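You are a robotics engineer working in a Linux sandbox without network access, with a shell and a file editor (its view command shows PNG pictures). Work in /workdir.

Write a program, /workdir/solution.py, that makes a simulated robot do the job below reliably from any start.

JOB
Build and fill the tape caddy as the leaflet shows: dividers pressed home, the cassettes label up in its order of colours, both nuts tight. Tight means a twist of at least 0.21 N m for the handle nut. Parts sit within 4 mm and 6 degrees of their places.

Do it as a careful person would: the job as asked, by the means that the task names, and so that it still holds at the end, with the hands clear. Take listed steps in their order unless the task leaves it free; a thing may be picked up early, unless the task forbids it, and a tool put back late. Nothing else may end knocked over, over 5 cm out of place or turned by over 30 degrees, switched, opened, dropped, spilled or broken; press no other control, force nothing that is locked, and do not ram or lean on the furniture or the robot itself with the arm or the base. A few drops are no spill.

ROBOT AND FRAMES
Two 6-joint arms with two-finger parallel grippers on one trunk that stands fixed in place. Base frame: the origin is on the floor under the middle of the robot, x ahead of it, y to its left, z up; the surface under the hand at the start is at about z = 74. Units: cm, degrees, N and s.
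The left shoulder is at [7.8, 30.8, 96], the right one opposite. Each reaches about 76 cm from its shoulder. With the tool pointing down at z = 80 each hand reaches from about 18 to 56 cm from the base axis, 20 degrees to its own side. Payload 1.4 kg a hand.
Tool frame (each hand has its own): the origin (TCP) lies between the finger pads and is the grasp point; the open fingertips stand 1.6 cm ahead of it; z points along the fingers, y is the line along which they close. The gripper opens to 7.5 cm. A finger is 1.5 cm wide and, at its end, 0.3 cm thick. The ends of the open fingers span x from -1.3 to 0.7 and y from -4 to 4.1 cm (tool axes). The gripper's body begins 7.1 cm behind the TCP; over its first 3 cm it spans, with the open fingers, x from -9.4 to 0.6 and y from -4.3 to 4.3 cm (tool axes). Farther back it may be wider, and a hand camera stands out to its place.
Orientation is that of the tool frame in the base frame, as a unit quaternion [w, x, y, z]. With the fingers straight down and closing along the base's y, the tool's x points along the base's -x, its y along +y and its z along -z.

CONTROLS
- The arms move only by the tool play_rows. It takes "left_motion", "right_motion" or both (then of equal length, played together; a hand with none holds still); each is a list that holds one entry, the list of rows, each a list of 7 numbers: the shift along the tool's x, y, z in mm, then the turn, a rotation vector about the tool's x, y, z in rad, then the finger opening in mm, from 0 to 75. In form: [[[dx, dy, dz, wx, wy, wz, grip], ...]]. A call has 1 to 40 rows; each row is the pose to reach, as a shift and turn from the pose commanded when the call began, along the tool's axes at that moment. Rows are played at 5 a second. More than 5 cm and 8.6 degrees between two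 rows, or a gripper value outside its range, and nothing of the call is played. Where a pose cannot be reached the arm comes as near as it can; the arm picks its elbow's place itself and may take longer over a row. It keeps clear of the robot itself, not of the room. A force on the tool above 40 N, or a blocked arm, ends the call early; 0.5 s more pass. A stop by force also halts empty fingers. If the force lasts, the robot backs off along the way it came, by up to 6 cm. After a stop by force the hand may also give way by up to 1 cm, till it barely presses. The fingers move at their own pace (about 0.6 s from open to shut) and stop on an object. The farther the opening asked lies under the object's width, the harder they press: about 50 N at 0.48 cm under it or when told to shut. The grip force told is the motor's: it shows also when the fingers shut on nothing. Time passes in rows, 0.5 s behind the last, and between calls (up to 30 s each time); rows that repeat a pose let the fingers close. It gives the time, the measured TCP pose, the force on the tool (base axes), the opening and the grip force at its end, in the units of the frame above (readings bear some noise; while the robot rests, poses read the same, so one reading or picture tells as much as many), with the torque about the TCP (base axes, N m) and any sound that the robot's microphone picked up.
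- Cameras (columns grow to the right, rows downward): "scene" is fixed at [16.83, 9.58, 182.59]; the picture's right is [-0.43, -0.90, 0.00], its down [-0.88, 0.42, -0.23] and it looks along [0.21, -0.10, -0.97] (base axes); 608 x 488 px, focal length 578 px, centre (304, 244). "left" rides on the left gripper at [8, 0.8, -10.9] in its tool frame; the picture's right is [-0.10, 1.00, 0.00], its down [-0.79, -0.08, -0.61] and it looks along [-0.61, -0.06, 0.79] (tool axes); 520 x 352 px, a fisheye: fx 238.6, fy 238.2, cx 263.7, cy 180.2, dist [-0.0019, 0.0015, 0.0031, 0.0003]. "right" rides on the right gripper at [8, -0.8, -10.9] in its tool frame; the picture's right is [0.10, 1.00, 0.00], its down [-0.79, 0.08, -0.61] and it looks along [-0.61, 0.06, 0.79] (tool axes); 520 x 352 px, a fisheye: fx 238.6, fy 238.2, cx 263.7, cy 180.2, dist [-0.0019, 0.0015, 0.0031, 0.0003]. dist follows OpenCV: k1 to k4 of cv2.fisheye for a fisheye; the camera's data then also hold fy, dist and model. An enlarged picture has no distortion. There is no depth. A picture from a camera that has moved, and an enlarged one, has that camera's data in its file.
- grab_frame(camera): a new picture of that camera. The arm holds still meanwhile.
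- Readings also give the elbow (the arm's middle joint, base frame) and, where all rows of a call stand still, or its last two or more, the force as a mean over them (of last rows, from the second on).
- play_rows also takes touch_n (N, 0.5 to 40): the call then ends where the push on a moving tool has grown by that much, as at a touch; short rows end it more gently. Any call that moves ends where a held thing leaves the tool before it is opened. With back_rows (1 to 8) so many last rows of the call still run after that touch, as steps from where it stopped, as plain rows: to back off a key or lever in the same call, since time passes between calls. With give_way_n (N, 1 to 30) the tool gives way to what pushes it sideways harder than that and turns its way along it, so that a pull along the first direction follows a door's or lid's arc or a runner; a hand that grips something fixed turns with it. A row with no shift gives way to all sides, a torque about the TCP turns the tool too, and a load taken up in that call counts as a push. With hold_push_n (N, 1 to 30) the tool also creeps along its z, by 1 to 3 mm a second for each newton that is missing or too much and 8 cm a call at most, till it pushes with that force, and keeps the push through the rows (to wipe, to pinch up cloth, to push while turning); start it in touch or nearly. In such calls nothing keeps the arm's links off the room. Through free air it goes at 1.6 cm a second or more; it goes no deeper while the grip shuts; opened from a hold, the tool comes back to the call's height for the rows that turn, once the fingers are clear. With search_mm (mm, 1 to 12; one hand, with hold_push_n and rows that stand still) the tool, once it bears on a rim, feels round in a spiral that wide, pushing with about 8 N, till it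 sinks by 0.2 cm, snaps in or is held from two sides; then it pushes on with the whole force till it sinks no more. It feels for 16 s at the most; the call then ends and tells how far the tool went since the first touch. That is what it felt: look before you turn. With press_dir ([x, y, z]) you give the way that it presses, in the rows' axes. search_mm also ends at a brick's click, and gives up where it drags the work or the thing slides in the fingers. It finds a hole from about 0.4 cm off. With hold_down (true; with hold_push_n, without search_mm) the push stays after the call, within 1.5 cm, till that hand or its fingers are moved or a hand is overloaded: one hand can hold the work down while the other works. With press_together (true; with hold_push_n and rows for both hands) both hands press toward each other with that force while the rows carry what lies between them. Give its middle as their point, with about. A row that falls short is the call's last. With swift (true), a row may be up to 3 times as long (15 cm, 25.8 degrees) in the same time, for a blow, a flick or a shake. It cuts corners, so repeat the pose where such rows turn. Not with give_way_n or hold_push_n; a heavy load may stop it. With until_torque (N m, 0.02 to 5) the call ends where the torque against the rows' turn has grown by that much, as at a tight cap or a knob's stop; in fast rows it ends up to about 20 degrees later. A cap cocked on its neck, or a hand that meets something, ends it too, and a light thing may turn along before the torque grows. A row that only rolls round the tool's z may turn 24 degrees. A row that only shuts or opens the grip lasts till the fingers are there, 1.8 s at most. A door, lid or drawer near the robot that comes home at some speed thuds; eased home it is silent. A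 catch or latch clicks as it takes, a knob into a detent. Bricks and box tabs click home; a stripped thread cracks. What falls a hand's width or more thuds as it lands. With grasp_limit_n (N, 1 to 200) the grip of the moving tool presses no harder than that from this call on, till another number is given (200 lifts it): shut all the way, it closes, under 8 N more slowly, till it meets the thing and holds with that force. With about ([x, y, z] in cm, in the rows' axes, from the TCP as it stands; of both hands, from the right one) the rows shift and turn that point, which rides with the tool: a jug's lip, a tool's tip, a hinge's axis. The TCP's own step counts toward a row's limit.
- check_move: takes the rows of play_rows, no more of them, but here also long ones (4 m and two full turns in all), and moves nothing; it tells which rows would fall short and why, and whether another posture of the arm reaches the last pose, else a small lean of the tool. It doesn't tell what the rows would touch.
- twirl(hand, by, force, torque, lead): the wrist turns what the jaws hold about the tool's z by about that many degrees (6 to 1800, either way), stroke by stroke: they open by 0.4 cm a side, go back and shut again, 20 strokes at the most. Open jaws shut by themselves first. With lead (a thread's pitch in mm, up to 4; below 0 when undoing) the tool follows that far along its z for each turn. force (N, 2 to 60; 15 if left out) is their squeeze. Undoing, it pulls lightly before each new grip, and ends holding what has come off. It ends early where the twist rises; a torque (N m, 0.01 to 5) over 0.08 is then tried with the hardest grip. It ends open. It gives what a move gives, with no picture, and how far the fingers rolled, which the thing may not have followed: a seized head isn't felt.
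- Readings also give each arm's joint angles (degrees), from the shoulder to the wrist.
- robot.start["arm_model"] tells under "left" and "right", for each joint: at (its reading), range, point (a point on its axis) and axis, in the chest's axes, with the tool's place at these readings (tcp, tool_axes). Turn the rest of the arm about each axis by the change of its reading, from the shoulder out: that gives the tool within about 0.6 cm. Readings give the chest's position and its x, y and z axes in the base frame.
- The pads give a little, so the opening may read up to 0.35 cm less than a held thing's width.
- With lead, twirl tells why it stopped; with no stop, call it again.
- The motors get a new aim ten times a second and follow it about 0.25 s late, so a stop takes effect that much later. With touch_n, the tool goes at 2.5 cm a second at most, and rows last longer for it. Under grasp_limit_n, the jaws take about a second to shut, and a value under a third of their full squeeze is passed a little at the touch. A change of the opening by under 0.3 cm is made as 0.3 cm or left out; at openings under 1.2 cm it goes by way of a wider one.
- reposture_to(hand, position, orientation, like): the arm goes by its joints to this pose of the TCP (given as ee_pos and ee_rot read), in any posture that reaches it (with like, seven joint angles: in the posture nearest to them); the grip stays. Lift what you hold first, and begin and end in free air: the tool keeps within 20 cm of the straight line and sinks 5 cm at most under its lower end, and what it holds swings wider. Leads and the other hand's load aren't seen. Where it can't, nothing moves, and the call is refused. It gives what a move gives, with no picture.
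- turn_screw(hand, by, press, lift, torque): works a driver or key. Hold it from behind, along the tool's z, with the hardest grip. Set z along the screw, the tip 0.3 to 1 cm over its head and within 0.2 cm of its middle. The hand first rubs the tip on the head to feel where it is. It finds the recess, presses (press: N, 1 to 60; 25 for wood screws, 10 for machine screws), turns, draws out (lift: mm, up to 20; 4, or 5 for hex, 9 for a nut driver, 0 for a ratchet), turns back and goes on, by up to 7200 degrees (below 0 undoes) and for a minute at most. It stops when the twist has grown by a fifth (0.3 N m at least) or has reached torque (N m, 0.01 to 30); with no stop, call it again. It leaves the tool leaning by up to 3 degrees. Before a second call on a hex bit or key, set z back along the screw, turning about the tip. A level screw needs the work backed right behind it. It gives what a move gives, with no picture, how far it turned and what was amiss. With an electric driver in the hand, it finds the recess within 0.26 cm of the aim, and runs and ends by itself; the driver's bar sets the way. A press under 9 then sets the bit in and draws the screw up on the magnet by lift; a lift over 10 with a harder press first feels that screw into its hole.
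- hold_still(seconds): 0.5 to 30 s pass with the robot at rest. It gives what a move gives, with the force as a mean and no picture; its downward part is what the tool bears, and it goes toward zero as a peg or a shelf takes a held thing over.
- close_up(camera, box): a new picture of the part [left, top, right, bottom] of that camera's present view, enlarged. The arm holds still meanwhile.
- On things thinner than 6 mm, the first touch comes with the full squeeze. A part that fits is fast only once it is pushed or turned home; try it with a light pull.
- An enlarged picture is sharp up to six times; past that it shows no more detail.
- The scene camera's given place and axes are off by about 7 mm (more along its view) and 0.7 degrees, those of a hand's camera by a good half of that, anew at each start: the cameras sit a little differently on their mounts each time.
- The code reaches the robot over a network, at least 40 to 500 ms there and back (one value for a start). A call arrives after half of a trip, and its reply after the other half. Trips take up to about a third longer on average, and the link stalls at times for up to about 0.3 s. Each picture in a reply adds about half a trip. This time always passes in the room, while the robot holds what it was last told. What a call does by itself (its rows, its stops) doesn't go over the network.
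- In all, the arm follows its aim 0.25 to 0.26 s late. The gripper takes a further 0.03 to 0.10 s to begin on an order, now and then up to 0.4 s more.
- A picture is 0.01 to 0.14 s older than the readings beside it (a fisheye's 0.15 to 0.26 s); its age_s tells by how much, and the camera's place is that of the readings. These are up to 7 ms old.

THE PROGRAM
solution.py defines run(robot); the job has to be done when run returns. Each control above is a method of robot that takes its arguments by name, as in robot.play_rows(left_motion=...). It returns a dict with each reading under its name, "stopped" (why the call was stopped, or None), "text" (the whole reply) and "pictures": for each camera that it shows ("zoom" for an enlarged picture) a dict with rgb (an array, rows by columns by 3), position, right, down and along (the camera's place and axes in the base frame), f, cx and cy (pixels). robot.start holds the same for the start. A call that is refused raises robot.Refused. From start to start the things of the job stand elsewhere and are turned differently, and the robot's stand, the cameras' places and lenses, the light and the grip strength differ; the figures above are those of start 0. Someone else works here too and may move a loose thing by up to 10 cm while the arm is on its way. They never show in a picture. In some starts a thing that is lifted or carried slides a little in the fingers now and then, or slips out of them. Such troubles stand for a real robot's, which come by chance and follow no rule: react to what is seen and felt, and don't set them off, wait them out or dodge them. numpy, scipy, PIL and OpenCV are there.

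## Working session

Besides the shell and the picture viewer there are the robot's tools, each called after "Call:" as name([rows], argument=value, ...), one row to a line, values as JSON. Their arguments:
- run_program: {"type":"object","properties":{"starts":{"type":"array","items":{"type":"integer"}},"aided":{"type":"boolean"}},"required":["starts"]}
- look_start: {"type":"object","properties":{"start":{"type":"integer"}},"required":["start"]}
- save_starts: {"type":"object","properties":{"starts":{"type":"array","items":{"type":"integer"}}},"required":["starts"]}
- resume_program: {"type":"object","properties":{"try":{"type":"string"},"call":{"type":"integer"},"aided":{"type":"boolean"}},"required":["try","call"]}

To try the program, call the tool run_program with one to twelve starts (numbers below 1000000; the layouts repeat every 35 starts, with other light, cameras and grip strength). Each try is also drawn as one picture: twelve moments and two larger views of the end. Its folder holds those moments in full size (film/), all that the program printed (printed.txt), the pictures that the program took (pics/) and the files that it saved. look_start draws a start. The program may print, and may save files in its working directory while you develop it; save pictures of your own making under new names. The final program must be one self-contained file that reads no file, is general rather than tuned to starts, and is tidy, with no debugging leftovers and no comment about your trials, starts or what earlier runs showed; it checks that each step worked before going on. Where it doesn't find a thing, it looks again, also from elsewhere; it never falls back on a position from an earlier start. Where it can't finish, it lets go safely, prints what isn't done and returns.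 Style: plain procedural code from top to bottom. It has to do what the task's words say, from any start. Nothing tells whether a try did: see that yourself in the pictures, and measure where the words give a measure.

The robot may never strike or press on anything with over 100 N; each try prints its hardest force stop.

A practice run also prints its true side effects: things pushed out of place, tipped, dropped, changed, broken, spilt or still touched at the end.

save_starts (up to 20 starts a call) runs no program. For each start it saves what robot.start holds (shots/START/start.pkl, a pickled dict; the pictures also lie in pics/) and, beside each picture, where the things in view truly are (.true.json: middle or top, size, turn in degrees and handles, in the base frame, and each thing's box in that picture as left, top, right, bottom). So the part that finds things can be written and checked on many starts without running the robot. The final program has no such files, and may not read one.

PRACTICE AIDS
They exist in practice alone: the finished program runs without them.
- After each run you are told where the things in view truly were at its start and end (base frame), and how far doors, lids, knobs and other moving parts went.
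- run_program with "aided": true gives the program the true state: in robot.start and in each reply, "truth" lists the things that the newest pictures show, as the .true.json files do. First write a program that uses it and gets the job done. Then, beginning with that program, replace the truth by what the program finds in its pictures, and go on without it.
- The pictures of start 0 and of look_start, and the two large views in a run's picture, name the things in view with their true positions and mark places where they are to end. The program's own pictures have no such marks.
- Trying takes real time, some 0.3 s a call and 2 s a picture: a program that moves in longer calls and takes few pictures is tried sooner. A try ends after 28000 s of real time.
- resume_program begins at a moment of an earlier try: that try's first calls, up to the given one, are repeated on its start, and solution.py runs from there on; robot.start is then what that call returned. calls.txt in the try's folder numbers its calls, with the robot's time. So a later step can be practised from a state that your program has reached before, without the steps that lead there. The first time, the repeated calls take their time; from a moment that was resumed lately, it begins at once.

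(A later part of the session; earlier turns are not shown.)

```bash
cd /workdir && cat src/fit.py src/act.py
```

```text
# ---------------------------------------------------------------- fitting a part to the base

def lower_corners(name):
    corners = corners_of(name)
    return corners[np.argsort(corners[:, 2])[:4]]


def doubt(name):
    """The standard error, sideways, of a held part's lower corners against the base."""
    T, _, cov = relative("base", name)
    J = [T[:2, :3] @ np.c_[np.eye(3), -np.cross(np.eye(3), p)] for p in apply(inv(where(name)), lower_corners(name))]
    return max(np.linalg.eigvalsh(j @ cov @ j.T).max() for j in J) ** 0.5


def tool_for(name, seat, height=0.0):
    """The tool's pose that holds a part so high over its seat."""
    return up(height) @ where("base") @ seat @ inv(VALUE[name])


def height_over(name, seat):
    return relative("base", name)[0][2, 3] - seat[2, 3] + bent(PARENT[name])


def watch(name, seat):
    """Bring the free hand's camera to where it sees a held part from the side. Tells whether it got there."""
    hand, points = PARENT[name], corners_of(name)
    own = unit((points.mean(0) - where(hand + " camera")[:3, 3]) * [1, 1, 0])
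    ARM[hand]["claims"] = [solve_exactly(hand, tool_for(name, seat, h)) for h in (0, 3)]
    ARM[other(hand)]["grip"] = 75.0
    q = find_view(other(hand), points, (20, 34), lambda sight: 3 * (sight @ own) ** 2, [name], (15, 60))
    there = q is not None and go(other(hand), q)
    ARM[hand]["claims"] = []
    return there


def sight_in(name, seat, cameras):
    """Measure where a part stands against the base. Tells whether the base is still in its place."""
    beside = [n for n in riders("base") if kind_of(n) == "divider" and 1 < abs(VALUE[n][0, 3] - seat[0, 3]) < 4]
    for camera in cameras:
        points = np.vstack([corners_of(name), lower_corners(name) - 2.0 * UP])
        if look(camera, ["base"], points, 200 if camera in HANDS else 90)["base"] is False:
            if not in_place("base"):
                return False
            if camera in HANDS:
                loosen(camera + " stretch", STRETCH)
        look(camera, ["base", *beside, name], points, 20 if camera in HANDS else 40)
        log("sighted", camera, "doubt %.3f" % doubt(name), offset(seat, relative("base", name)[0]) * [1, 1, 1, 57, 57, 57])
    return True


def bear_down(hand, point, forces, depth):
    """Push a point of the tool straight down, harder and harder, till something snaps or gives way by depth.
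    Tells whether it did either."""
    top, rest, snaps = apply(where(hand), point)[2] + bent(hand), ARM[hand]["joints"], ROOM["snaps"]
    for force in forces:
        reply = push(hand, rest, point, force)
        sunk = top - apply(where(hand), point)[2] - bent(hand)
        done = ROOM["snaps"] > snaps or sunk > depth
        log("push", force, sunk, ARM[hand]["force"], reply.get("heard"))
        if done or reply["stopped"] or ARM[hand]["force"][2] > 31:
            break
    relax(hand)
    return done


def press_top(hand, name, most):
    """Press on the middle of a part's top with the shut fingertips, which hover over it."""
    set_grip(hand, 0, grasp_limit_n=20)
    R = where(hand)[:3, :3]
    tip = np.array([-np.clip(4 * R[2, 0], -0.55, 0.55), 0, 1.6])
    top = where(name)[:3, 3] * [1, 1, 0] + corners_of(name)[:, 2].max() * UP
    T = pose(R, top - R @ tip)
    if workable(hand, T, PICK_PATH[:1], name, 0.0):
        nudge(hand, up(0.7) @ T)
        settle(hand, up(0.7) @ T, tip[None], 0.1)
        free = feel(hand)
        for _ in range(8):
            sink(hand, 0.25, 0.2, T)
            if touching(hand, free):
                bear_down(hand, tip, range(6, most, 4), 1.2)
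                break
        rise(hand, 2.5)
    set_grip(hand, 4)


def astray(pic, name, seat):
    """Match a part in its seat and as if caught on what it has to pass. Gives the best match's share of edges and
    how far that lies from the seat, as a share of what is allowed, or None if the picture can't tell."""
    caught = [(RAIL / 2, 0.083), (RAIL / 2, -0.083)] if kind_of(name) == "cassette" else [(1.1, 0)]
    fits = []
    for z, lean in caught + [(0, 0)]:
        set_block(name, up(z) @ seat @ pose(rot([lean, 0, 0]), 0 * UP), variances([0.1, 0.25, 0.2], [2, 2, 1]), "base")
        fit = fit_thing(pic, name)
        miss = offset(seat, moved(VALUE[name], fit["change"])) / [0.4, 0.55, 0.35, 3.2 * DEG, 5.5 * DEG, 5.5 * DEG]
        fits.append((fit["share"] - 0.03 * (z > 0), np.abs(miss).max()))
    log("inspected", name, pic["camera"], np.array(fits).ravel(), fit["count"], miss)
    if vanished(pic, name) or fit["count"] > 27 and max(fits)[0] < 0.4:
        return 0.0, np.inf
    if fit["count"] < 12 or max(fits)[0] < 0.55:
        return None
    set_block(name, seat, variances([0.08, 0.1, 0.05], [0.5, 2, 1]), "base")
    track(pic, name)
    keep(pic, [name])
    return max(fits)


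def inspect(name, seat, hand):
    """Look from the side whether a part sits on its seat. If it doesn't, it counts as loose again."""
    sights, good, bad, length = [], 0, 0, where(name)[:3, np.argmax(SIZE[kind_of(name)][:2])]
    for camera, distances in ((hand, (16, 28)), (other(hand), (18, 34)), (hand, (22, 36)), (other(hand), (24, 40))):
        if abs(good - bad) < 2 and take_view(camera, corners_of(name), distances, hidden=[name], slopes=(25, 55),
                                             liking=lambda sight: unlike(sights)(sight) + 5 * (sight @ length) ** 2):
            sights.append(sight_line(camera, where(name)[:3, 3]))
            if look(camera, ["base"], corners_of(name), 200)["base"] is False and not in_place("base"):
                relocate("base")
                continue
            seen = astray(snapshot(camera, corners_of(name), 20), name, seat)
            if seen:
                good += (seen[1] < 1) * (2 if seen[0] > 0.85 and seen[1] < 0.6 else 1)
                bad += seen[1] >= 1
    if bad > good:
        attach(name, None)
        loosen(name, variances(0.3, 4))
    return bad <= good


def finish(name, seat, snaps):
    """Press a divider home, let go of the part and check it. Tells whether it sits as it should."""
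    hand, kind = PARENT[name], THING[name]["kind"]
    if kind == "divider" and ROOM["snaps"] == snaps:
        bear_down(hand, VALUE[name][:3, 3], range(8, 32, 4), 0.7)
    play_left = variances([0.08, 0.08, 0.2], [1, 1, 30 if kind in ROUND else 0.8])
    let_go(name, "base", seat, play_left / 12 if ROOM["snaps"] > snaps else play_left)
    for _ in range(3):
        if kind == "divider" and ROOM["snaps"] == snaps and sight_in(name, seat, [hand]):
            press_top(hand, name, 48)
    log("FITTED", name, ROOM["snaps"] - snaps, offset(seat, VALUE[name]) * [10, 10, 10, 57, 57, 57])
    return kind == "nut" or kind == "divider" and ROOM["snaps"] > snaps or inspect(name, seat, hand)


def line_up(name, seat, height, off, tolerance):
    """Hold a part so high over its seat and so far off its line."""
    hand, T = PARENT[name], shift(off) @ tool_for(name, seat, height)
    if holding(name):
        settle(hand, T, apply(inv(where(hand)), lower_corners(name)), tolerance)


def threaded(name, seat):
    """Whether a held part is on a rod, where it jams as soon as it leans."""
    kind = kind_of(name)
    return kind in ("upright", "handle") and holding(name) and height_over(name, seat) < ENTRY[kind] - 1


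def unthread(name, seat):
    """Draw a part back up its rod in short steps, easing off where it jams. If it stays on, leave it there."""
    hand = PARENT[name]
    for _ in range(24):
        if threaded(name, seat):
            step = 1.0 if lag(hand) > -0.9 else -0.3
            goal = reading_for(hand, tool_for(name, seat, height_over(name, seat) + step))
            play(hand, line(ARM[hand]["command"], goal, 0.3) + [goal])
    if threaded(name, seat):
        lay_down(hand)


def lower(name, seat, gate, floor, off):
    """Lower a held part past the height of a gate, at first so far off its line, till it is down to the floor
    or something stops it or pushes it aside. Tells whether it got all the way."""
    hand, kind = PARENT[name], THING[name]["kind"]
    free, leeway = feel(hand), 0.27 if kind == "cassette" and not floor else 0.45
    for _ in range(36):
        height, aside = height_over(name, seat), offset(seat, relative("base", name)[0])[:2]
        if not holding(name) or height < floor - 0.12:
            break
        if height > 0.3 and np.linalg.norm(aside) > leeway + np.linalg.norm(off) + 0.6 * threaded(name, seat):
            log("ASIDE", aside)
            return False
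        if touching(hand, free):
            if height < 0.4 or kind == "cassette" or not bear_down(hand, VALUE[name][:3, 3], (5, 7.5, 10), 0.3):
                break
            if threaded(name, seat):
                nudge(hand, tool_for(name, seat, height_over(name, seat)))
            continue
        guided = height < gate - 0.5
        depth = np.clip(height - max(floor, 1.5), 0.3, 1.3) if guided else 0.28
        sink(hand, depth, 0.3, shift(off * (not guided)) @ tool_for(name, seat))
        log("sink", lag(hand), ARM[hand]["force"], offset(seat, relative("base", name)[0]) * [10, 10, 10, 57, 57, 57])
    return holding(name) and height_over(name, seat) < floor + dict(cassette=0.25, nut=0.3).get(kind, 0.45)


def pass_gate(name, seat, gate, floor, ways):
    """Bring a held part down past the height at which it could catch on something; where it does, measure again
    and try a little to each side, in two ways. Tells whether it got down to the floor."""
    hand, (a, b) = PARENT[name], 0.15 * np.array(ways)
    for attempt, off in enumerate([0 * a, 0 * a, a, -a, 0 * a, b, -b]):
        if not holding(name) or lag(hand) > 1 and height_over(name, seat) > gate + 1.3:
            return False
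        if not off.any():
            if not sight_in(name, seat, [hand, "scene"]):
                return False
            unsure = attempt or doubt(name) > 0.03 or leap(THING[name]["gripped"], VALUE[name]) > 0.5
            if unsure and watch(name, seat) and not sight_in(name, seat, [other(hand)]):
                return False
        if np.abs(offset(seat, relative("base", name)[0]) / [1.5, 1.5, np.inf, 0.2, 0.2, 0.4]).max() > 1:
            log("ASKEW")
            return False
        off = where("base")[:3, :2] @ off
        line_up(name, seat, gate + 0.35, off, 0.06)
        if lower(name, seat, gate, floor, off):
            return True
        unthread(name, seat)
        if not holding(name) or height_over(name, seat) > gate + 1.3:
            return False
        log("BLOCKED", name, height_over(name, seat))
        sink(hand, min(height_over(name, seat) - gate - 0.55, 0) - max(lag(hand), 0.2))
        loosen("base", slack("base", 0.05, 0.15))
        if holding(name):
            check_hold(name)
    return False


def fit(name, seat):
    """Lower a held part into its seat, given in the base's frame, and let go. Tells whether it went home."""
    hand, kind, snaps = PARENT[name], THING[name]["kind"], ROOM["snaps"]
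    beside = kind == "cassette" and abs(seat[0, 3] - MIDDLE) > 2.5 * PITCH
    aside = where("base")[:3, 0] * np.sign(MIDDLE - seat[0, 3]) * beside
    q = solve_exactly(hand, shift(1.2 * aside) @ tool_for(name, seat, HOVER[kind]))
    there = approach(hand, q, [solve_exactly(hand, tool_for(name, seat))])
    if not (check_hold(name) and there and sight_in(name, seat, [hand])):
        return False
    path = fitting_path(kind, where("base") @ seat)
    if not workable(hand, tool_for(name, seat), path, name, opening_for(kind, THING[name]["width"])):
        log("not workable")
        return False
    line_up(name, seat, HOVER[kind], aside, 0.25)
    nudge(hand, shift(0.35 * aside) @ tool_for(name, seat, ENTRY[kind] + 0.55), 0.8)
    gates = [(ENTRY[kind], 0, [(0, 1), (1, 0)])]
    if kind == "cassette":
        gates = [(ENTRY[kind], RAIL + 0.6, [(1, 0), (2, 0)]), (RAIL, 0, [(0, 1), (0, 2)])]
    if all(pass_gate(name, seat, *gate) for gate in gates):
        return finish(name, seat, snaps)
    if PARENT[name] == hand:
        rise(hand, max(HOVER[kind] - height_over(name, seat), 1.5))
        check_hold(name)
    return False


def orient(name):
    """Look at a part's end faces till it is known which one has the dowel holes or the label."""
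    kind, sights = THING[name]["kind"], []
    for k in range(8):
        if name not in THING or THING[name].get("oriented") or ROOM["moved"]:
            break
        T = where(name)
        hand = nearer_hand(T[:3, 3]) if k % 4 < 3 else other(nearer_hand(T[:3, 3]))
        side = np.sign(T[2, 2] if abs(T[2, 2]) > 0.7 else (-1) ** k * T[:3, 2] @ (ARM[hand]["foot"] - T[:3, 3]))
        face = apply(T, [(0, s * y, side * SIZE[kind][2] / 2) for y in MARKED[kind] for s in (-1, 1)])
        if take_view(hand, face, (16, 32), hidden=[name], slopes=(20, 88),
                     liking=lambda s: 15 * np.maximum(0.68 + side * s @ T[:3, 2], 0) + 0.3 * unlike(sights)(s)):
            sights.append(sight_line(hand, T[:3, 3]))
            if check_things(hand, [name], border=90, neighbours=True) and not THING[name].get("oriented"):
                check_things(hand, [name], border=15)
    return name in THING and "oriented" in THING[name] and not ROOM["moved"]


# ---------------------------------------------------------------- picking up and putting down

SQUEEZE = dict(divider=200, upright=200, handle=200, cassette=20, nut=30, bottle=12, base=30)
STIFFNESS = np.array([4.0, 3.6, 3.6, 0.23, 0.25, 0.2]) / DEG


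def feel(hand):
    """What the arm reads now, to be compared with later readings."""
    return np.clip(ARM[hand]["force"][2], -3, 3) / 2, min(lag(hand), 0.4)


def touching(hand, free=(0.0, 0.0), more=0.0):
    """Whether the arm bears on something, by a force beyond what the joints' friction shows in free air."""
    pushed = ARM[hand]["force"][2] > free[0] + max(3.5, 3 * np.median(ARM[hand]["unrest"])) + more
    return lag(hand) > free[1] + (0.05 if pushed else 0.9) or ARM[hand]["leaning"]


def levers(hand, q, point):
    """The joints' torques, in N m, for each newton along x, y and z at a point given in the tool frame."""
    T, points, axes = forward(hand, q)
    return np.cross(axes, (apply(T, point) - points) / 100)


def bent(hand):
    """How far the load bends the arm upward, which its motors don't read."""
    lever = levers(hand, ARM[hand]["joints"], 0 * UP)[:, 2]
    return 100 * lever @ (VALUE[hand + " sag"] * lever) * max(ARM[hand]["force"][2] - 1.5, 0)


def push(hand, rest, point, force):
    """Command the soft joints beyond a posture so that a point of the tool pushes straight down with a force."""
    low, high = ARM[hand]["range"].T + np.array([[0.02], [-0.02]])
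    T = forward(hand, np.clip(rest - force * levers(hand, rest, point)[:, 2] / STIFFNESS, low, high))[0]
    return play(hand, line(ARM[hand]["command"], T, 0.4, 2 * DEG) + [T])


def settle(hand, goal, points, tolerance):
    """Correct the tool's pose till points that ride with it are this near to their places."""
    for _ in range(7):
        miss = np.linalg.norm((apply(where(hand), points) - apply(goal, points)) * [1, 1, 0.3], axis=1).max()
        if miss < tolerance or np.linalg.norm(ARM[hand]["force"]) > 14 or np.linalg.norm(trail(hand)) > 1.4:
            break
        nudge(hand, goal, gain=1.0 if miss > 0.3 else 0.75)
        tolerance *= 1.12
    log("settled", _, miss, ARM[hand]["force"])


def sink(hand, depth, step=0.5, aim=None):
    """Move the command straight down, whatever the tool meets, and sideways halfway to over the pose aimed at."""
    T, command = where(hand), ARM[hand]["command"]
    over = T if aim is None else moved(T, 0.5 * offset(T, up(T[2, 3] - aim[2, 3]) @ aim))
    goal = command @ inv(reading_for(hand, T)) @ reading_for(hand, up(-depth) @ over)
    return play(hand, line(command, goal, step) + [goal])


def workable(hand, T, path, name, opening):
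    """Whether the arm can follow a path without the gripper or the arm touching other things."""
    there = np.array(path) @ T
    q, room = solve(hand, there)
    balls = [place_balls(there, hand_balls(hand, round(opening, 1))), arm_balls(hand, q)[..., :5, :]]
    return room.min() > 0.3 and clearance(np.concatenate(balls, -2), obstacles([name])).min() > 0.03


def hover_height(hand, T, least):
    """The lowest height over a tool pose at which the hand is in free air, or the freest within reach."""
    heights = least + np.arange(0, 7, 0.75)
    room = solve(hand, up(heights) @ T)[1]
    gap = clearance(place_balls(up(heights) @ T, carried_balls(hand)), obstacles(), 1.5)
    return heights[np.argmax(np.where(np.minimum.accumulate(room) > 0.5, gap, -9))]


def forget(name):
    """A thing isn't where it was thought to be: from now on its place is unknown."""
    log("LOST", name)
    LAST_SEEN[name] = THING[name].get("fell from", where(name))[:3, 3] * [1, 1, 0] + TABLE * UP
    if PARENT[name] in HANDS:
        ARM[PARENT[name]].update(held=None, grip=75.0)
    PARENT[name] = None
    ROOM["moved"].add(name)
    del THING[name]


def in_place(name):
    """Ask the scene camera whether the base or the rack still stands where it did, and note it if not."""
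    if look("scene", [name], border=40)[name] is False or not THING[name].get("in sight"):
        log("SHIFTED", name)
        ROOM["moved"].add(name)
    return name not in ROOM["moved"]


def check_things(camera, names, **options):
    """Look, and forget the parts that are gone. Tells whether all things are still where they were."""
    gone = [name for name, verdict in look(camera, names, ends=True, **options).items()
            if verdict is False and PARENT[name] in (None, "rack")]
    shifted = [name for name in FIXTURES if any(name in (n, PARENT[n]) for n in gone) and not in_place(name)]
    lost = [name for name in gone if name not in FIXTURES and PARENT[name] not in shifted
            and (name in names or PARENT[name] is None)]
    for name in lost:
        forget(name)
    return not (lost or shifted)


def check_table():
    """Whether all that is loose on the table still is where it was."""
    loose = [name for name in THING if PARENT[name] is None and name != "leaflet"]
    for name in loose:
        loosen(name, slack(name, 0.02, 0.1))
    return check_things("scene", loose)


def approach(hand, goal, also):
    """Go to a posture, but stop short of it to see whether anything was moved meanwhile."""
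    return reach(hand, goal, also, 12) and check_table() and reach(hand, goal, also)


def check_hold(name):
    """Look how a part lies in the fingers now. Tells whether it is still there."""
    if not holding(name):
        forget(name)
        return False
    loosen(name, slack(name, 0.04, 0.5))
    look(PARENT[name], [name], ends=True)
    return True


def close_in(name, hand, G, opening):
    """Bring the tool down to the pose G in a thing's frame, checking on the way that the thing is still there.
    Tells whether it got there."""
    a = ARM[hand]
    a["grip"] = 10 * opening
    tips = np.array([(0, s * a["grip"] / 20, 1.5) for s in (-1, 1)])
    for short in (12, 0):
        T = where(name) @ G
        height = hover_height(hand, T, 2.0)
        if not reach(hand, solve_exactly(hand, up(height) @ T), [solve_exactly(hand, T)], short):
            return False
        loosen(name, slack(name, 0.03, 0.3))
        if short and not check_table() or not check_things(hand, [name], neighbours=True, border=120 if short else 30):
            return False
        if np.abs(offset(T, where(name) @ G) / [1, 1, 1, 0.2, 0.2, 0.2]).max() > 1.2:
            return False
        if not workable(hand, where(name) @ G, PICK_PATH, name, a["grip"] / 10):
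            log("not workable")
            return False
    settle(hand, up(height) @ where(name) @ G, tips, 0.2)
    for level in np.linspace(height, 0, int(height / 1.3) + 2)[1:]:
        nudge(hand, up(level) @ where(name) @ G)
        if touching(hand, more=3):
            log("BLOCKED on pick", level, lag(hand), a["force"])
            rise(hand, height)
            return False
    look(hand, [name])
    settle(hand, where(name) @ G, tips, 0.13)
    return True


def grip(name, hand, G, width, opening):
    """Shut the fingers on a thing. Tells whether they hold it."""
    if not close_in(name, hand, G, opening):
        return False
    set_grip(hand, 0, grasp_limit_n=SQUEEZE[kind_of(name)])
    log("gripped", name, ARM[hand]["gap"], width)
    if width - 0.4 < ARM[hand]["gap"] < width + 0.25:
        return True
    set_grip(hand, opening)
    loosen(name, slack(name, 0.4, 6))
    rise(hand, hover_height(hand, where(hand), 2.0))
    return False


def pick(name, hand, start, G, width):
    """Grip a part and lift it. Tells whether that worked."""
    kind = THING[name]["kind"]
    turn_block(name, pose((inv(where(name)) @ start)[:3, :3], 0 * UP) if kind in ROUND else np.eye(4))
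    if not grip(name, hand, G, width, opening_for(kind, width)):
        return False
    take_hold(name, hand, width)
    rise(hand, HOVER[kind] + 0.5 if kind == "cassette" or over_base(where(name)) else 3.5)
    return check_hold(name)


def take_hold(name, hand, width):
    """Tell the filter that the fingers have shut on a part, which lies flat and centred between them."""
    attach(name, hand)
    ARM[hand]["held"], THING[name]["width"] = name, width
    T = VALUE[name]
    A = adjoint(inv(T))
    loosen(name, A @ variances([0.03, 0.3, 0.03], [3, 0.6, 3]) @ A.T)
    axis = T[:3, np.argmax(np.abs(T[1, :3]))]
    T = pose(rot(np.cross(axis * np.sign(axis[1]), [0, 1, 0])), 0 * UP) @ T
    observe(hand, name, shift([0, -T[1, 3], 0]) @ T, A @ variances([5, 0.04, 5], [0.4, 30, 0.4]) @ A.T)
    THING[name]["gripped"] = VALUE[name]


def let_go(name, parent, rest, noise):
    """Open the fingers; the part then rests at about this pose in its new parent's frame. Lifts the hand clear."""
    hand = PARENT[name]
    relax(hand)
    attach(name, parent)
    loosen(name, variances(0.1, 1.5))
    observe(parent, name, rest, noise)
    ARM[hand]["held"] = None
    set_grip(hand, opening_for(THING[name]["kind"], THING[name]["width"]))
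    rise(hand, hover_height(hand, where(hand), 3.0) + 0.5)


def put(name, goal):
    """Set a held part down on the table. Tells whether that worked."""
    hand = PARENT[name]
    T = goal @ inv(VALUE[name])
    height = hover_height(hand, T, 2.5)
    there = approach(hand, solve_exactly(hand, up(height) @ T), [solve_exactly(hand, T)])
    if not check_hold(name) or not there:
        return False
    T, opening = goal @ inv(VALUE[name]), opening_for(kind_of(name), THING[name]["width"])
    lift = next((h for h in (0, 0.3, 0.6, 0.9) if workable(hand, up(h) @ T, PICK_PATH, name, opening)), None)
    if lift is None:
        log("not workable")
        return False
    nudge(hand, up(lift + 0.55) @ T, 1.0)
    settle(hand, up(lift + 0.55) @ T, apply(VALUE[name], part_balls(kind_of(name))[::5, :3]), 0.25)
    free = feel(hand)
    for _ in range(7 + int(lift / 0.22)):
        sink(hand, 0.22, 0.15)
        log("put", where(name)[2, 3] - goal[2, 3], lag(hand), ARM[hand]["force"])
        if touching(hand, free) or where(name)[2, 3] < goal[2, 3] - 0.12:
            break
    let_go(name, None, goal, level_cov(goal, 5, 30))
    return check_things(hand, [name], border=30)


def lay_down(hand):
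    """Lower what a hand holds till it touches, and let go of it there."""
    name, free = ARM[hand]["held"], feel(hand)
    for _ in range(80):
        if holding(name) and not touching(hand, free):
            sink(hand, 0.5)
    if name:
        let_go(name, None, where(name), variances(1.0, 10))
```

```bash
cd /workdir && cat src/move.py
```

```text
# ---------------------------------------------------------------- moving without touching

ROOM = {"clock": 0.0, "snaps": 0, "unsure": 0.0, "moved": set(), "outline": np.zeros((0, 2))}
LINK = {}


def other(hand):
    return HANDS[hand == "left"]


def blocks_of(name):
    return [(where(name) @ T, half) for T, half in THING[name]["blocks"]]


def obstacles(without=()):
    """Boxes to keep off: the robot's stand, the walls at the table's ends and all things not in a hand."""
    ends = ROOM["outline"][:, 1].min(initial=-55), ROOM["outline"][:, 1].max(initial=58)
    boxes = [(shift([4, 0, 85]), np.array([13.0, 50.0, 8.0]))]
    boxes += [(shift([6, y, 96]), np.full(3, 9.0)) for y in (-30, 30)]
    boxes += [(shift([40, y + 21 * np.sign(y), 100]), np.array([70.0, 20.0, 70.0])) for y in ends]
    if "leaflet" not in THING:
        boxes.append((shift([80, 0, TABLE]), np.array([20.0, 50.0, 28.0])))
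    return boxes + [b for name in THING if name not in without and PARENT[name] not in HANDS for b in blocks_of(name)]


def place_balls(T, balls):
    points = balls[:, :3] @ np.swapaxes(T[..., :3, :3], -1, -2) + T[..., None, :3, 3]
    return np.concatenate([points, np.broadcast_to(balls[:, 3:], points.shape[:-1] + (1,))], -1)


def box_gap(points, T, half):
    d = np.abs((points - T[:3, 3]) @ T[:3, :3]) - half
    return np.linalg.norm(np.maximum(d, 0), axis=-1) + np.minimum(d.max(-1), 0)


def clearance(balls, boxes, limit=3.0):
    """The least distance, up to limit, from balls (..., n, 4) to the table and the boxes."""
    flat = balls.reshape(-1, 4)
    x, y, low, wide = flat[:, 0], flat[:, 1], flat[:, 2] - flat[:, 3] - limit, flat[:, 3] + limit
    gap = np.minimum(low + limit - TABLE, limit)
    if len(flat):
        left, right = (flat[:, :2] - wide[:, None]).min(0), (flat[:, :2] + wide[:, None]).max(0)
        for T, half in boxes:
            reach, c = np.abs(T[:3, :3]) @ half, T[:3, 3]
            if (c[:2] + reach[:2] > left).all() and (c[:2] - reach[:2] < right).all():
                near = np.flatnonzero((low < c[2] + reach[2]) & (np.abs(y - c[1]) < reach[1] + wide))
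                near = near[np.abs(x[near] - c[0]) < reach[0] + wide[near]]
                gap[near] = np.minimum(gap[near], box_gap(flat[near, :3], T, half) - flat[near, 3])
    return gap.reshape(balls.shape[:-1]).min(-1)


def tool_at(hand, q):
    return foot_error(hand, stretch(hand, q)) @ forward(hand, q + VALUE[hand + " zero"])[0]


def carried_balls(hand):
    balls = hand_balls(hand, round(max(ARM[hand]["gap"], ARM[hand]["grip"] / 10), 1))
    held = ARM[hand]["held"]
    return balls if held is None else np.vstack([balls, place_balls(VALUE[held], part_balls(THING[held]["kind"]))])


def bulk(hand, q):
    """A whole arm as a few big balls, to keep the two arms apart."""
    side = 0.85 if hand == "left" else -0.85
    tool = [(0, 0, 0, 3.0), (-2, 3, -4, 4.0), (-2, -3, -4, 4.0), (-7, 3, -7, 4.0), (-7, -3, -7, 4.0),
            (-4.4, 0, -12, 4.5), (3, side, -12, 2.5), (8.6, side, -11.8, 2.5)]
    held = ARM[hand]["held"]
    if held is not None:
        tool += [(*p[:3], 1.0) for p in place_balls(VALUE[held], part_balls(THING[held]["kind"]))[::5]]
    return np.concatenate([place_balls(tool_at(hand, q), np.array(tool)), arm_balls(hand, q)], -2)


def arms_gap(mine, theirs):
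    d = np.linalg.norm(mine[..., :, None, :3] - theirs[:, :3], axis=-1) - mine[..., :, None, 3] - theirs[:, 3]
    return d.min((-1, -2))


def posture_gaps(hand, q, boxes):
    """Three clearances of an arm with what it carries: from the boxes, from the other arm, and from the space in
    which a thing could stand while its place is unknown."""
    balls = np.concatenate([place_balls(tool_at(hand, q), carried_balls(hand)), arm_balls(hand, q)[..., :-3, :]], -2)
    theirs = bulk(other(hand), np.array([ARM[other(hand)]["joints"], *ARM[other(hand)]["claims"]])).reshape(-1, 4)
    unsure = [(shift([60, 0, TABLE]), np.array([40.0, 80.0, ROOM["unsure"]]))] if ROOM["unsure"] else []
    return np.stack([clearance(balls, boxes), arms_gap(bulk(hand, q), theirs) - 2.5, clearance(balls, unsure)], -1)


def posture_gap(hand, q, boxes):
    return posture_gaps(hand, q, boxes).min(-1)


def travel(a, b):
    """About how far the gripper moves between two postures, in cm."""
    return np.linalg.norm((b - a) * [50, 50, 38, 25, 22, 12], axis=-1)


def between(a, b, step):
    n = int(travel(a, b) / step) + 1
    return a + np.outer(np.arange(1, n + 1) / n, b - a)


def higher(hand, q, height):
    """A posture higher up, its tool leaning further if the wrist's range asks for it."""
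    T = tool_at(hand, q)
    out = unit((T[:3, 3] - ARM[hand]["foot"]) * [1, 1, 0])
    for lean in np.arange(0, 50, 8) * DEG:
        found, room = solve(hand, pose(rot(lean * np.cross(out, UP)) @ T[:3, :3], T[:3, 3] + height * UP))
        if room > 1:
            return found
    return q + np.array([0, -height / 50, 0, 0, 0, 0])


def roomier(hand, q, boxes):
    """A posture near q from which the way up is freer."""
    steps = np.vstack([0 * UP, RANDOM.normal([0, 0, 0.5], 1.3, (40, 3))])
    near, room = solve(hand, shift(steps) @ tool_at(hand, q))
    gaps = posture_gap(hand, q + np.multiply.outer([0.15, 0.3, 0.5, 0.75, 1], near - q), boxes)
    usable = (room > 0.5) & (gaps.min(0) > gaps[0, 0] - 0.03)
    overhead = posture_gap(hand, solve(hand, up(np.array([[2.0], [5.0], [9.0]])) @ tool_at(hand, near))[0], boxes)
    worth = np.minimum(gaps[-1], overhead.min(0)) - 0.05 * np.linalg.norm(steps, axis=1)
    return near[np.argmax(np.where(usable, worth, -99))]


def awkward(hand, q):
    """Whether postures are near to where the arm flips: the wrist over the arm's foot, or the elbow straight."""
    heading = np.stack([np.cos(q[..., 0]), ARM[hand]["side"] * np.sin(q[..., 0])], -1)
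    out = (arm_balls(hand, q)[..., 0, :2] - ARM[hand]["foot"][:2]) * heading
    return (out.sum(-1) < 7) | (q[..., 2] < ARM[hand]["bend"] + 3 * DEG)


def find_route(hand, goal):
    """Corner postures of a clear way to the goal posture, or None. The margin may shrink near both ends."""
    start, boxes = ARM[hand]["joints"], obstacles()
    ends = posture_gaps(hand, np.array([start, goal]), boxes)[:, None] - 0.15
    low, high = ARM[hand]["range"].T + np.array([[0.05], [-0.05]])

    def clear(corners, margin):
        for step in (6.0, 1.0 if margin > 1 else 0.5):
            q = np.vstack([between(a, b, step) for a, b in zip(corners, corners[1:])])
            gone = travel(np.array([start, goal])[:, None], q)[..., None]
            need = np.maximum(ends + 0.12 * gone, np.minimum(ends + 0.28 * margin * gone, 0)).min(0)
            flips = awkward(hand, q) & (gone[0, :, 0] > 8)
            if flips.any() or (posture_gaps(hand, q, boxes) < np.minimum(need, margin)).any():
                return False
        return True

    for margin, sidestep in ((2.5, False), (1.2, False), (1.2, True), (0.6, False), (0.6, True), (0.25, True)):
        first, last = [roomier(hand, q, boxes) if sidestep else q for q in (start, goal)]
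        lifts = [[higher(hand, q, height) for height in (0, 4, 9, 15, 22)] for q in (first, last)]
        middles = sorted(([a, b] for a in lifts[0] for b in lifts[1]),
                         key=lambda ab: travel(first, ab[0]) + travel(*ab) + travel(ab[1], last))
        for _ in range(100):
            a, b = (lift[RANDOM.integers(5)] for lift in lifts)
            via = (a + b) / 2 + RANDOM.normal([0, -0.2, 0, 0, 0, 0], [0.25, 0.2, 0.3, 0.4, 0.4, 0.4])
            middles.append([a, np.clip(via, low, high), b])
        for middle in middles:
            if clear([start, first, *middle, last, goal], margin):
                return [start, first, *middle, last, goal]
    return None


def take_in(reply):
    for hand in HANDS:
        note_joints(hand, inverse(hand, read_pose(reply, hand))[0])
        ARM[hand]["gap"] = reply[hand + "_finger_gap"]
        ARM[hand]["force"] = np.array(reply.get(hand + "_mean force", reply[hand + "_force"]))
        ARM[hand]["leaning"] = any(hand in key and "leant" in key for key in reply)
        held = ARM[hand]["held"]
        if held and ARM[hand]["gap"] < THING[held]["width"] - 0.5:
            THING[held].setdefault("fell from", where(held))
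    ROOM["clock"] = reply["clock"]
    ROOM["snaps"] += "snap" in str(reply.get("heard"))
    return reply


def holding(name):
    return name in THING and PARENT[name] in HANDS and "fell from" not in THING[name]


def cut_short(reply):
    return bool(reply["stopped"]) or any("reach" in key for key in reply)


def allowed(hand, T):
    """Poses as they are, or else turned and shifted till the joints stay within their ranges."""
    low, high = ARM[hand]["range"].T + np.array([[0.5], [-0.5]]) * DEG
    low[2] = ARM[hand]["bend"] + 5 * DEG
    T = np.array(T)
    for keep_place in (True, True, False):
        q = inverse(hand, T)[0]
        drawn_in = q + np.maximum(low[2] - q[..., 2:3], 0) * [0, -0.5, 1, -0.5, 0, 0]
        beyond, within = ((q < low) | (q > high)).any(-1), forward(hand, np.clip(drawn_in, low, high))[0]
        T = np.where(beyond[..., None, None], pose(within[..., :3, :3], T[..., :3, 3]) if keep_place else within, T)
    return T


def anchor(hand, T):
    """Set the robot's own command to a known pose: rows count from it, and a call cut short leaves it unknown."""
    x, y, z, w = Rotation.from_matrix(T[:3, :3]).as_quat().tolist()
    ARM[hand].update(command=T, adrift=False)
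    try:
        take_in(LINK["robot"].reposture_to(hand=hand, position=T[:3, 3].tolist(), orientation=[w, x, y, z],
                                           like=np.insert(np.degrees(inverse(hand, T)[0]), 2, 0).tolist()))
    except LINK["robot"].Refused:
        log("ADRIFT", hand)
        ARM[hand]["adrift"] = True


def line(A, B, step, turn=4 * DEG):
    d = offset(A, B)
    n = int(max(np.linalg.norm(d[:3]) / step, np.linalg.norm(d[3:]) / turn)) + 1
    return [moved(A, d * k / n) for k in range(1, n + 1)]


def play(hand, poses, **options):
    """Play commanded poses as rows, in as many calls as it takes. Gives the last reply."""
    a, poses = ARM[hand], list(allowed(hand, poses))
    poses = [T for A, B in zip([a["command"]] + poses, poses) for T in line(A, B, 4.8, 8.2 * DEG)]
    while True:
        rows = []
        for T in poses[:40]:
            d = offset(a["command"], T)
            if np.linalg.norm(d[3:]) > 2.6:
                break
            rows.append([float(x) for x in (*(10 * d[:3]), *d[3:], a["grip"])])
        reply = take_in(LINK["robot"].play_rows(**{hand + "_motion": [rows]}, **options))
        a["command"], poses = poses[len(rows) - 1], poses[len(rows):]
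        if cut_short(reply):
            anchor(hand, allowed(hand, read_pose(reply, hand)))
            anchor(other(hand), ARM[other(hand)]["command"])
        if cut_short(reply) or not poses:
            return reply


def rows_through(hand, postures, step):
    """Commanded poses along a fine chain of postures: at most step cm apart, and closer at both ends."""
    T = np.concatenate([ARM[hand]["command"][None], forward(hand, postures)[0]])
    d = inv(T[:-1]) @ T[1:]
    turn = np.arccos(np.clip((np.trace(d[:, :3, :3], axis1=1, axis2=2) - 1) / 2, -1, 1))
    length = np.r_[0, np.cumsum(np.maximum(np.linalg.norm(d[:, :3, 3], axis=1) / step, turn / (6.5 * DEG)))]
    marks, at = [], 0.0
    while at < length[-1]:
        at += min(1.0, 0.3 + 0.6 * at, 0.25 + 0.4 * (length[-1] - at))
        marks.append(min(np.searchsorted(length, at), len(T) - 1))
    return list(T[marks]) + [T[-1]]


def trail(hand):
    """Where the tool stands as against its command."""
    return (forward(hand, ARM[hand]["joints"])[0] - ARM[hand]["command"])[:3, 3]


def relax(hand):
    """Take the command back to where the arm is, till it hardly presses."""
    for _ in range(4):
        T = forward(hand, ARM[hand]["joints"])[0]
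        if np.linalg.norm(ARM[hand]["force"]) < 4 and np.abs(offset(T, ARM[hand]["command"])[3:]).max() < DEG:
            break
        play(hand, line(ARM[hand]["command"], T, 0.5) + [T])


def fingers_free(hand, q):
    """Whether the fingers can go to the opening asked of them in this posture without sweeping into anything."""
    a = ARM[hand]
    if a["held"] or abs(a["grip"] / 10 - a["gap"]) < 0.6:
        return True
    sweep = np.vstack([hand_balls(hand, round(gap, 1)) for gap in np.linspace(a["gap"], a["grip"] / 10, 8)])
    return clearance(place_balls(tool_at(hand, q), sweep), obstacles()) > 1.3


def go(hand, goal, short=0):
    """Move to a posture round whatever is in the way, or to so many cm short of it. Tells whether it got there."""
    a = ARM[hand]
    if not fingers_free(hand, a["joints"]):
        above = [q for q in (higher(hand, a["joints"], h) for h in (4, 9, 15)) if fingers_free(hand, q)]
        opening, a["grip"] = a["grip"], float(np.clip(10 * a["gap"], 0, 75))
        if not any(go(hand, q) for q in above + [PARK] if posture_gap(hand, q, obstacles()) > 1.2):
            return False
        a["grip"] = opening
    corners = find_route(hand, goal)
    if corners is None or a["held"] and not holding(a["held"]):
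        log("NO ROUTE", hand)
        return False
    corners = [q for q, before in zip(corners[1:], corners) if travel(q, before) > 0.3][:-1] + [goal]
    chain = np.vstack([between(p, q, 0.25) for p, q in zip([inverse(hand, a["command"])[0]] + corners, corners)])
    chain = chain[:max(len(chain) - 4 * short, 0)]
    if len(chain) and cut_short(play(hand, rows_through(hand, chain, 3.0 if a["held"] else 4.2))):
        return False
    if a["adrift"] or np.linalg.norm(trail(hand)) > 0.9:
        log("ANCHOR", hand, trail(hand), a["force"])
        anchor(hand, a["command"])
    if np.linalg.norm(trail(hand)) > 1.1 and np.linalg.norm(a["force"]) > 6:
        log("CAUGHT", hand, trail(hand), a["force"])
        relax(hand)
        return False
    a["unrest"] = a["unrest"][-30:] + [abs(a["force"][2])]
    return True


def reading_for(hand, T):
    return forward(hand, solve_exactly(hand, T))[0]


def set_grip(hand, cm, **options):
    ARM[hand]["grip"] = float(np.clip(10 * cm, 0, 75))
    return play(hand, [ARM[hand]["command"]] * 3, **options)


PARK = np.radians([-35, -16, 114, 74, 90, 0])


def park(hand):
    return travel(ARM[hand]["joints"], PARK) < 2 or go(hand, PARK)


def reach(hand, goal, also=(), short=0):
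    """Go to a posture. The other arm first makes way if it is near that one or those that are to follow."""
    theirs = bulk(other(hand), ARM[other(hand)]["joints"])
    if arms_gap(bulk(hand, np.array([goal, *also])), theirs).min() < 5:
        park(other(hand))
    return go(hand, goal, short) or park(other(hand)) and go(hand, goal, short)


def nudge(hand, T, step=0.6, gain=1.0):
    """Move the true tool straight to T, keeping the lead that the command has over the arm."""
    goal = moved(ARM[hand]["command"], gain * offset(where(hand), T))
    return play(hand, line(ARM[hand]["command"], goal, step) + [goal])


def follow(hand, poses):
    """Move the true tool through the poses, keeping the lead that the command has in each joint."""
    lead = inverse(hand, ARM[hand]["command"])[0] - ARM[hand]["joints"]
    poses = forward(hand, np.array([solve_exactly(hand, T) for T in poses]) + lead)[0]
    return play(hand, [*poses, poses[-1]])


def lag(hand):
    """How far the tool stands above its command; it grows with what the tool presses on."""
    return trail(hand)[2]


def rise(hand, height):
    """Lift the tool straight up, as far as the arm allows."""
    T = where(hand)
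    heights = np.linspace(0, height, 12)
    room = solve(hand, shift(np.outer(heights, UP)) @ T)[1]
    top = heights[max(np.argmax(np.r_[room[1:], -1] < 0.5), 1)]
    start = ARM[hand]["command"]
    low, high = (reading_for(hand, shift(h * UP) @ T) for h in (min(top, 1.0), top))
    return play(hand, line(start, low, 0.5) + line(low, high, 1.2) + [high])
```

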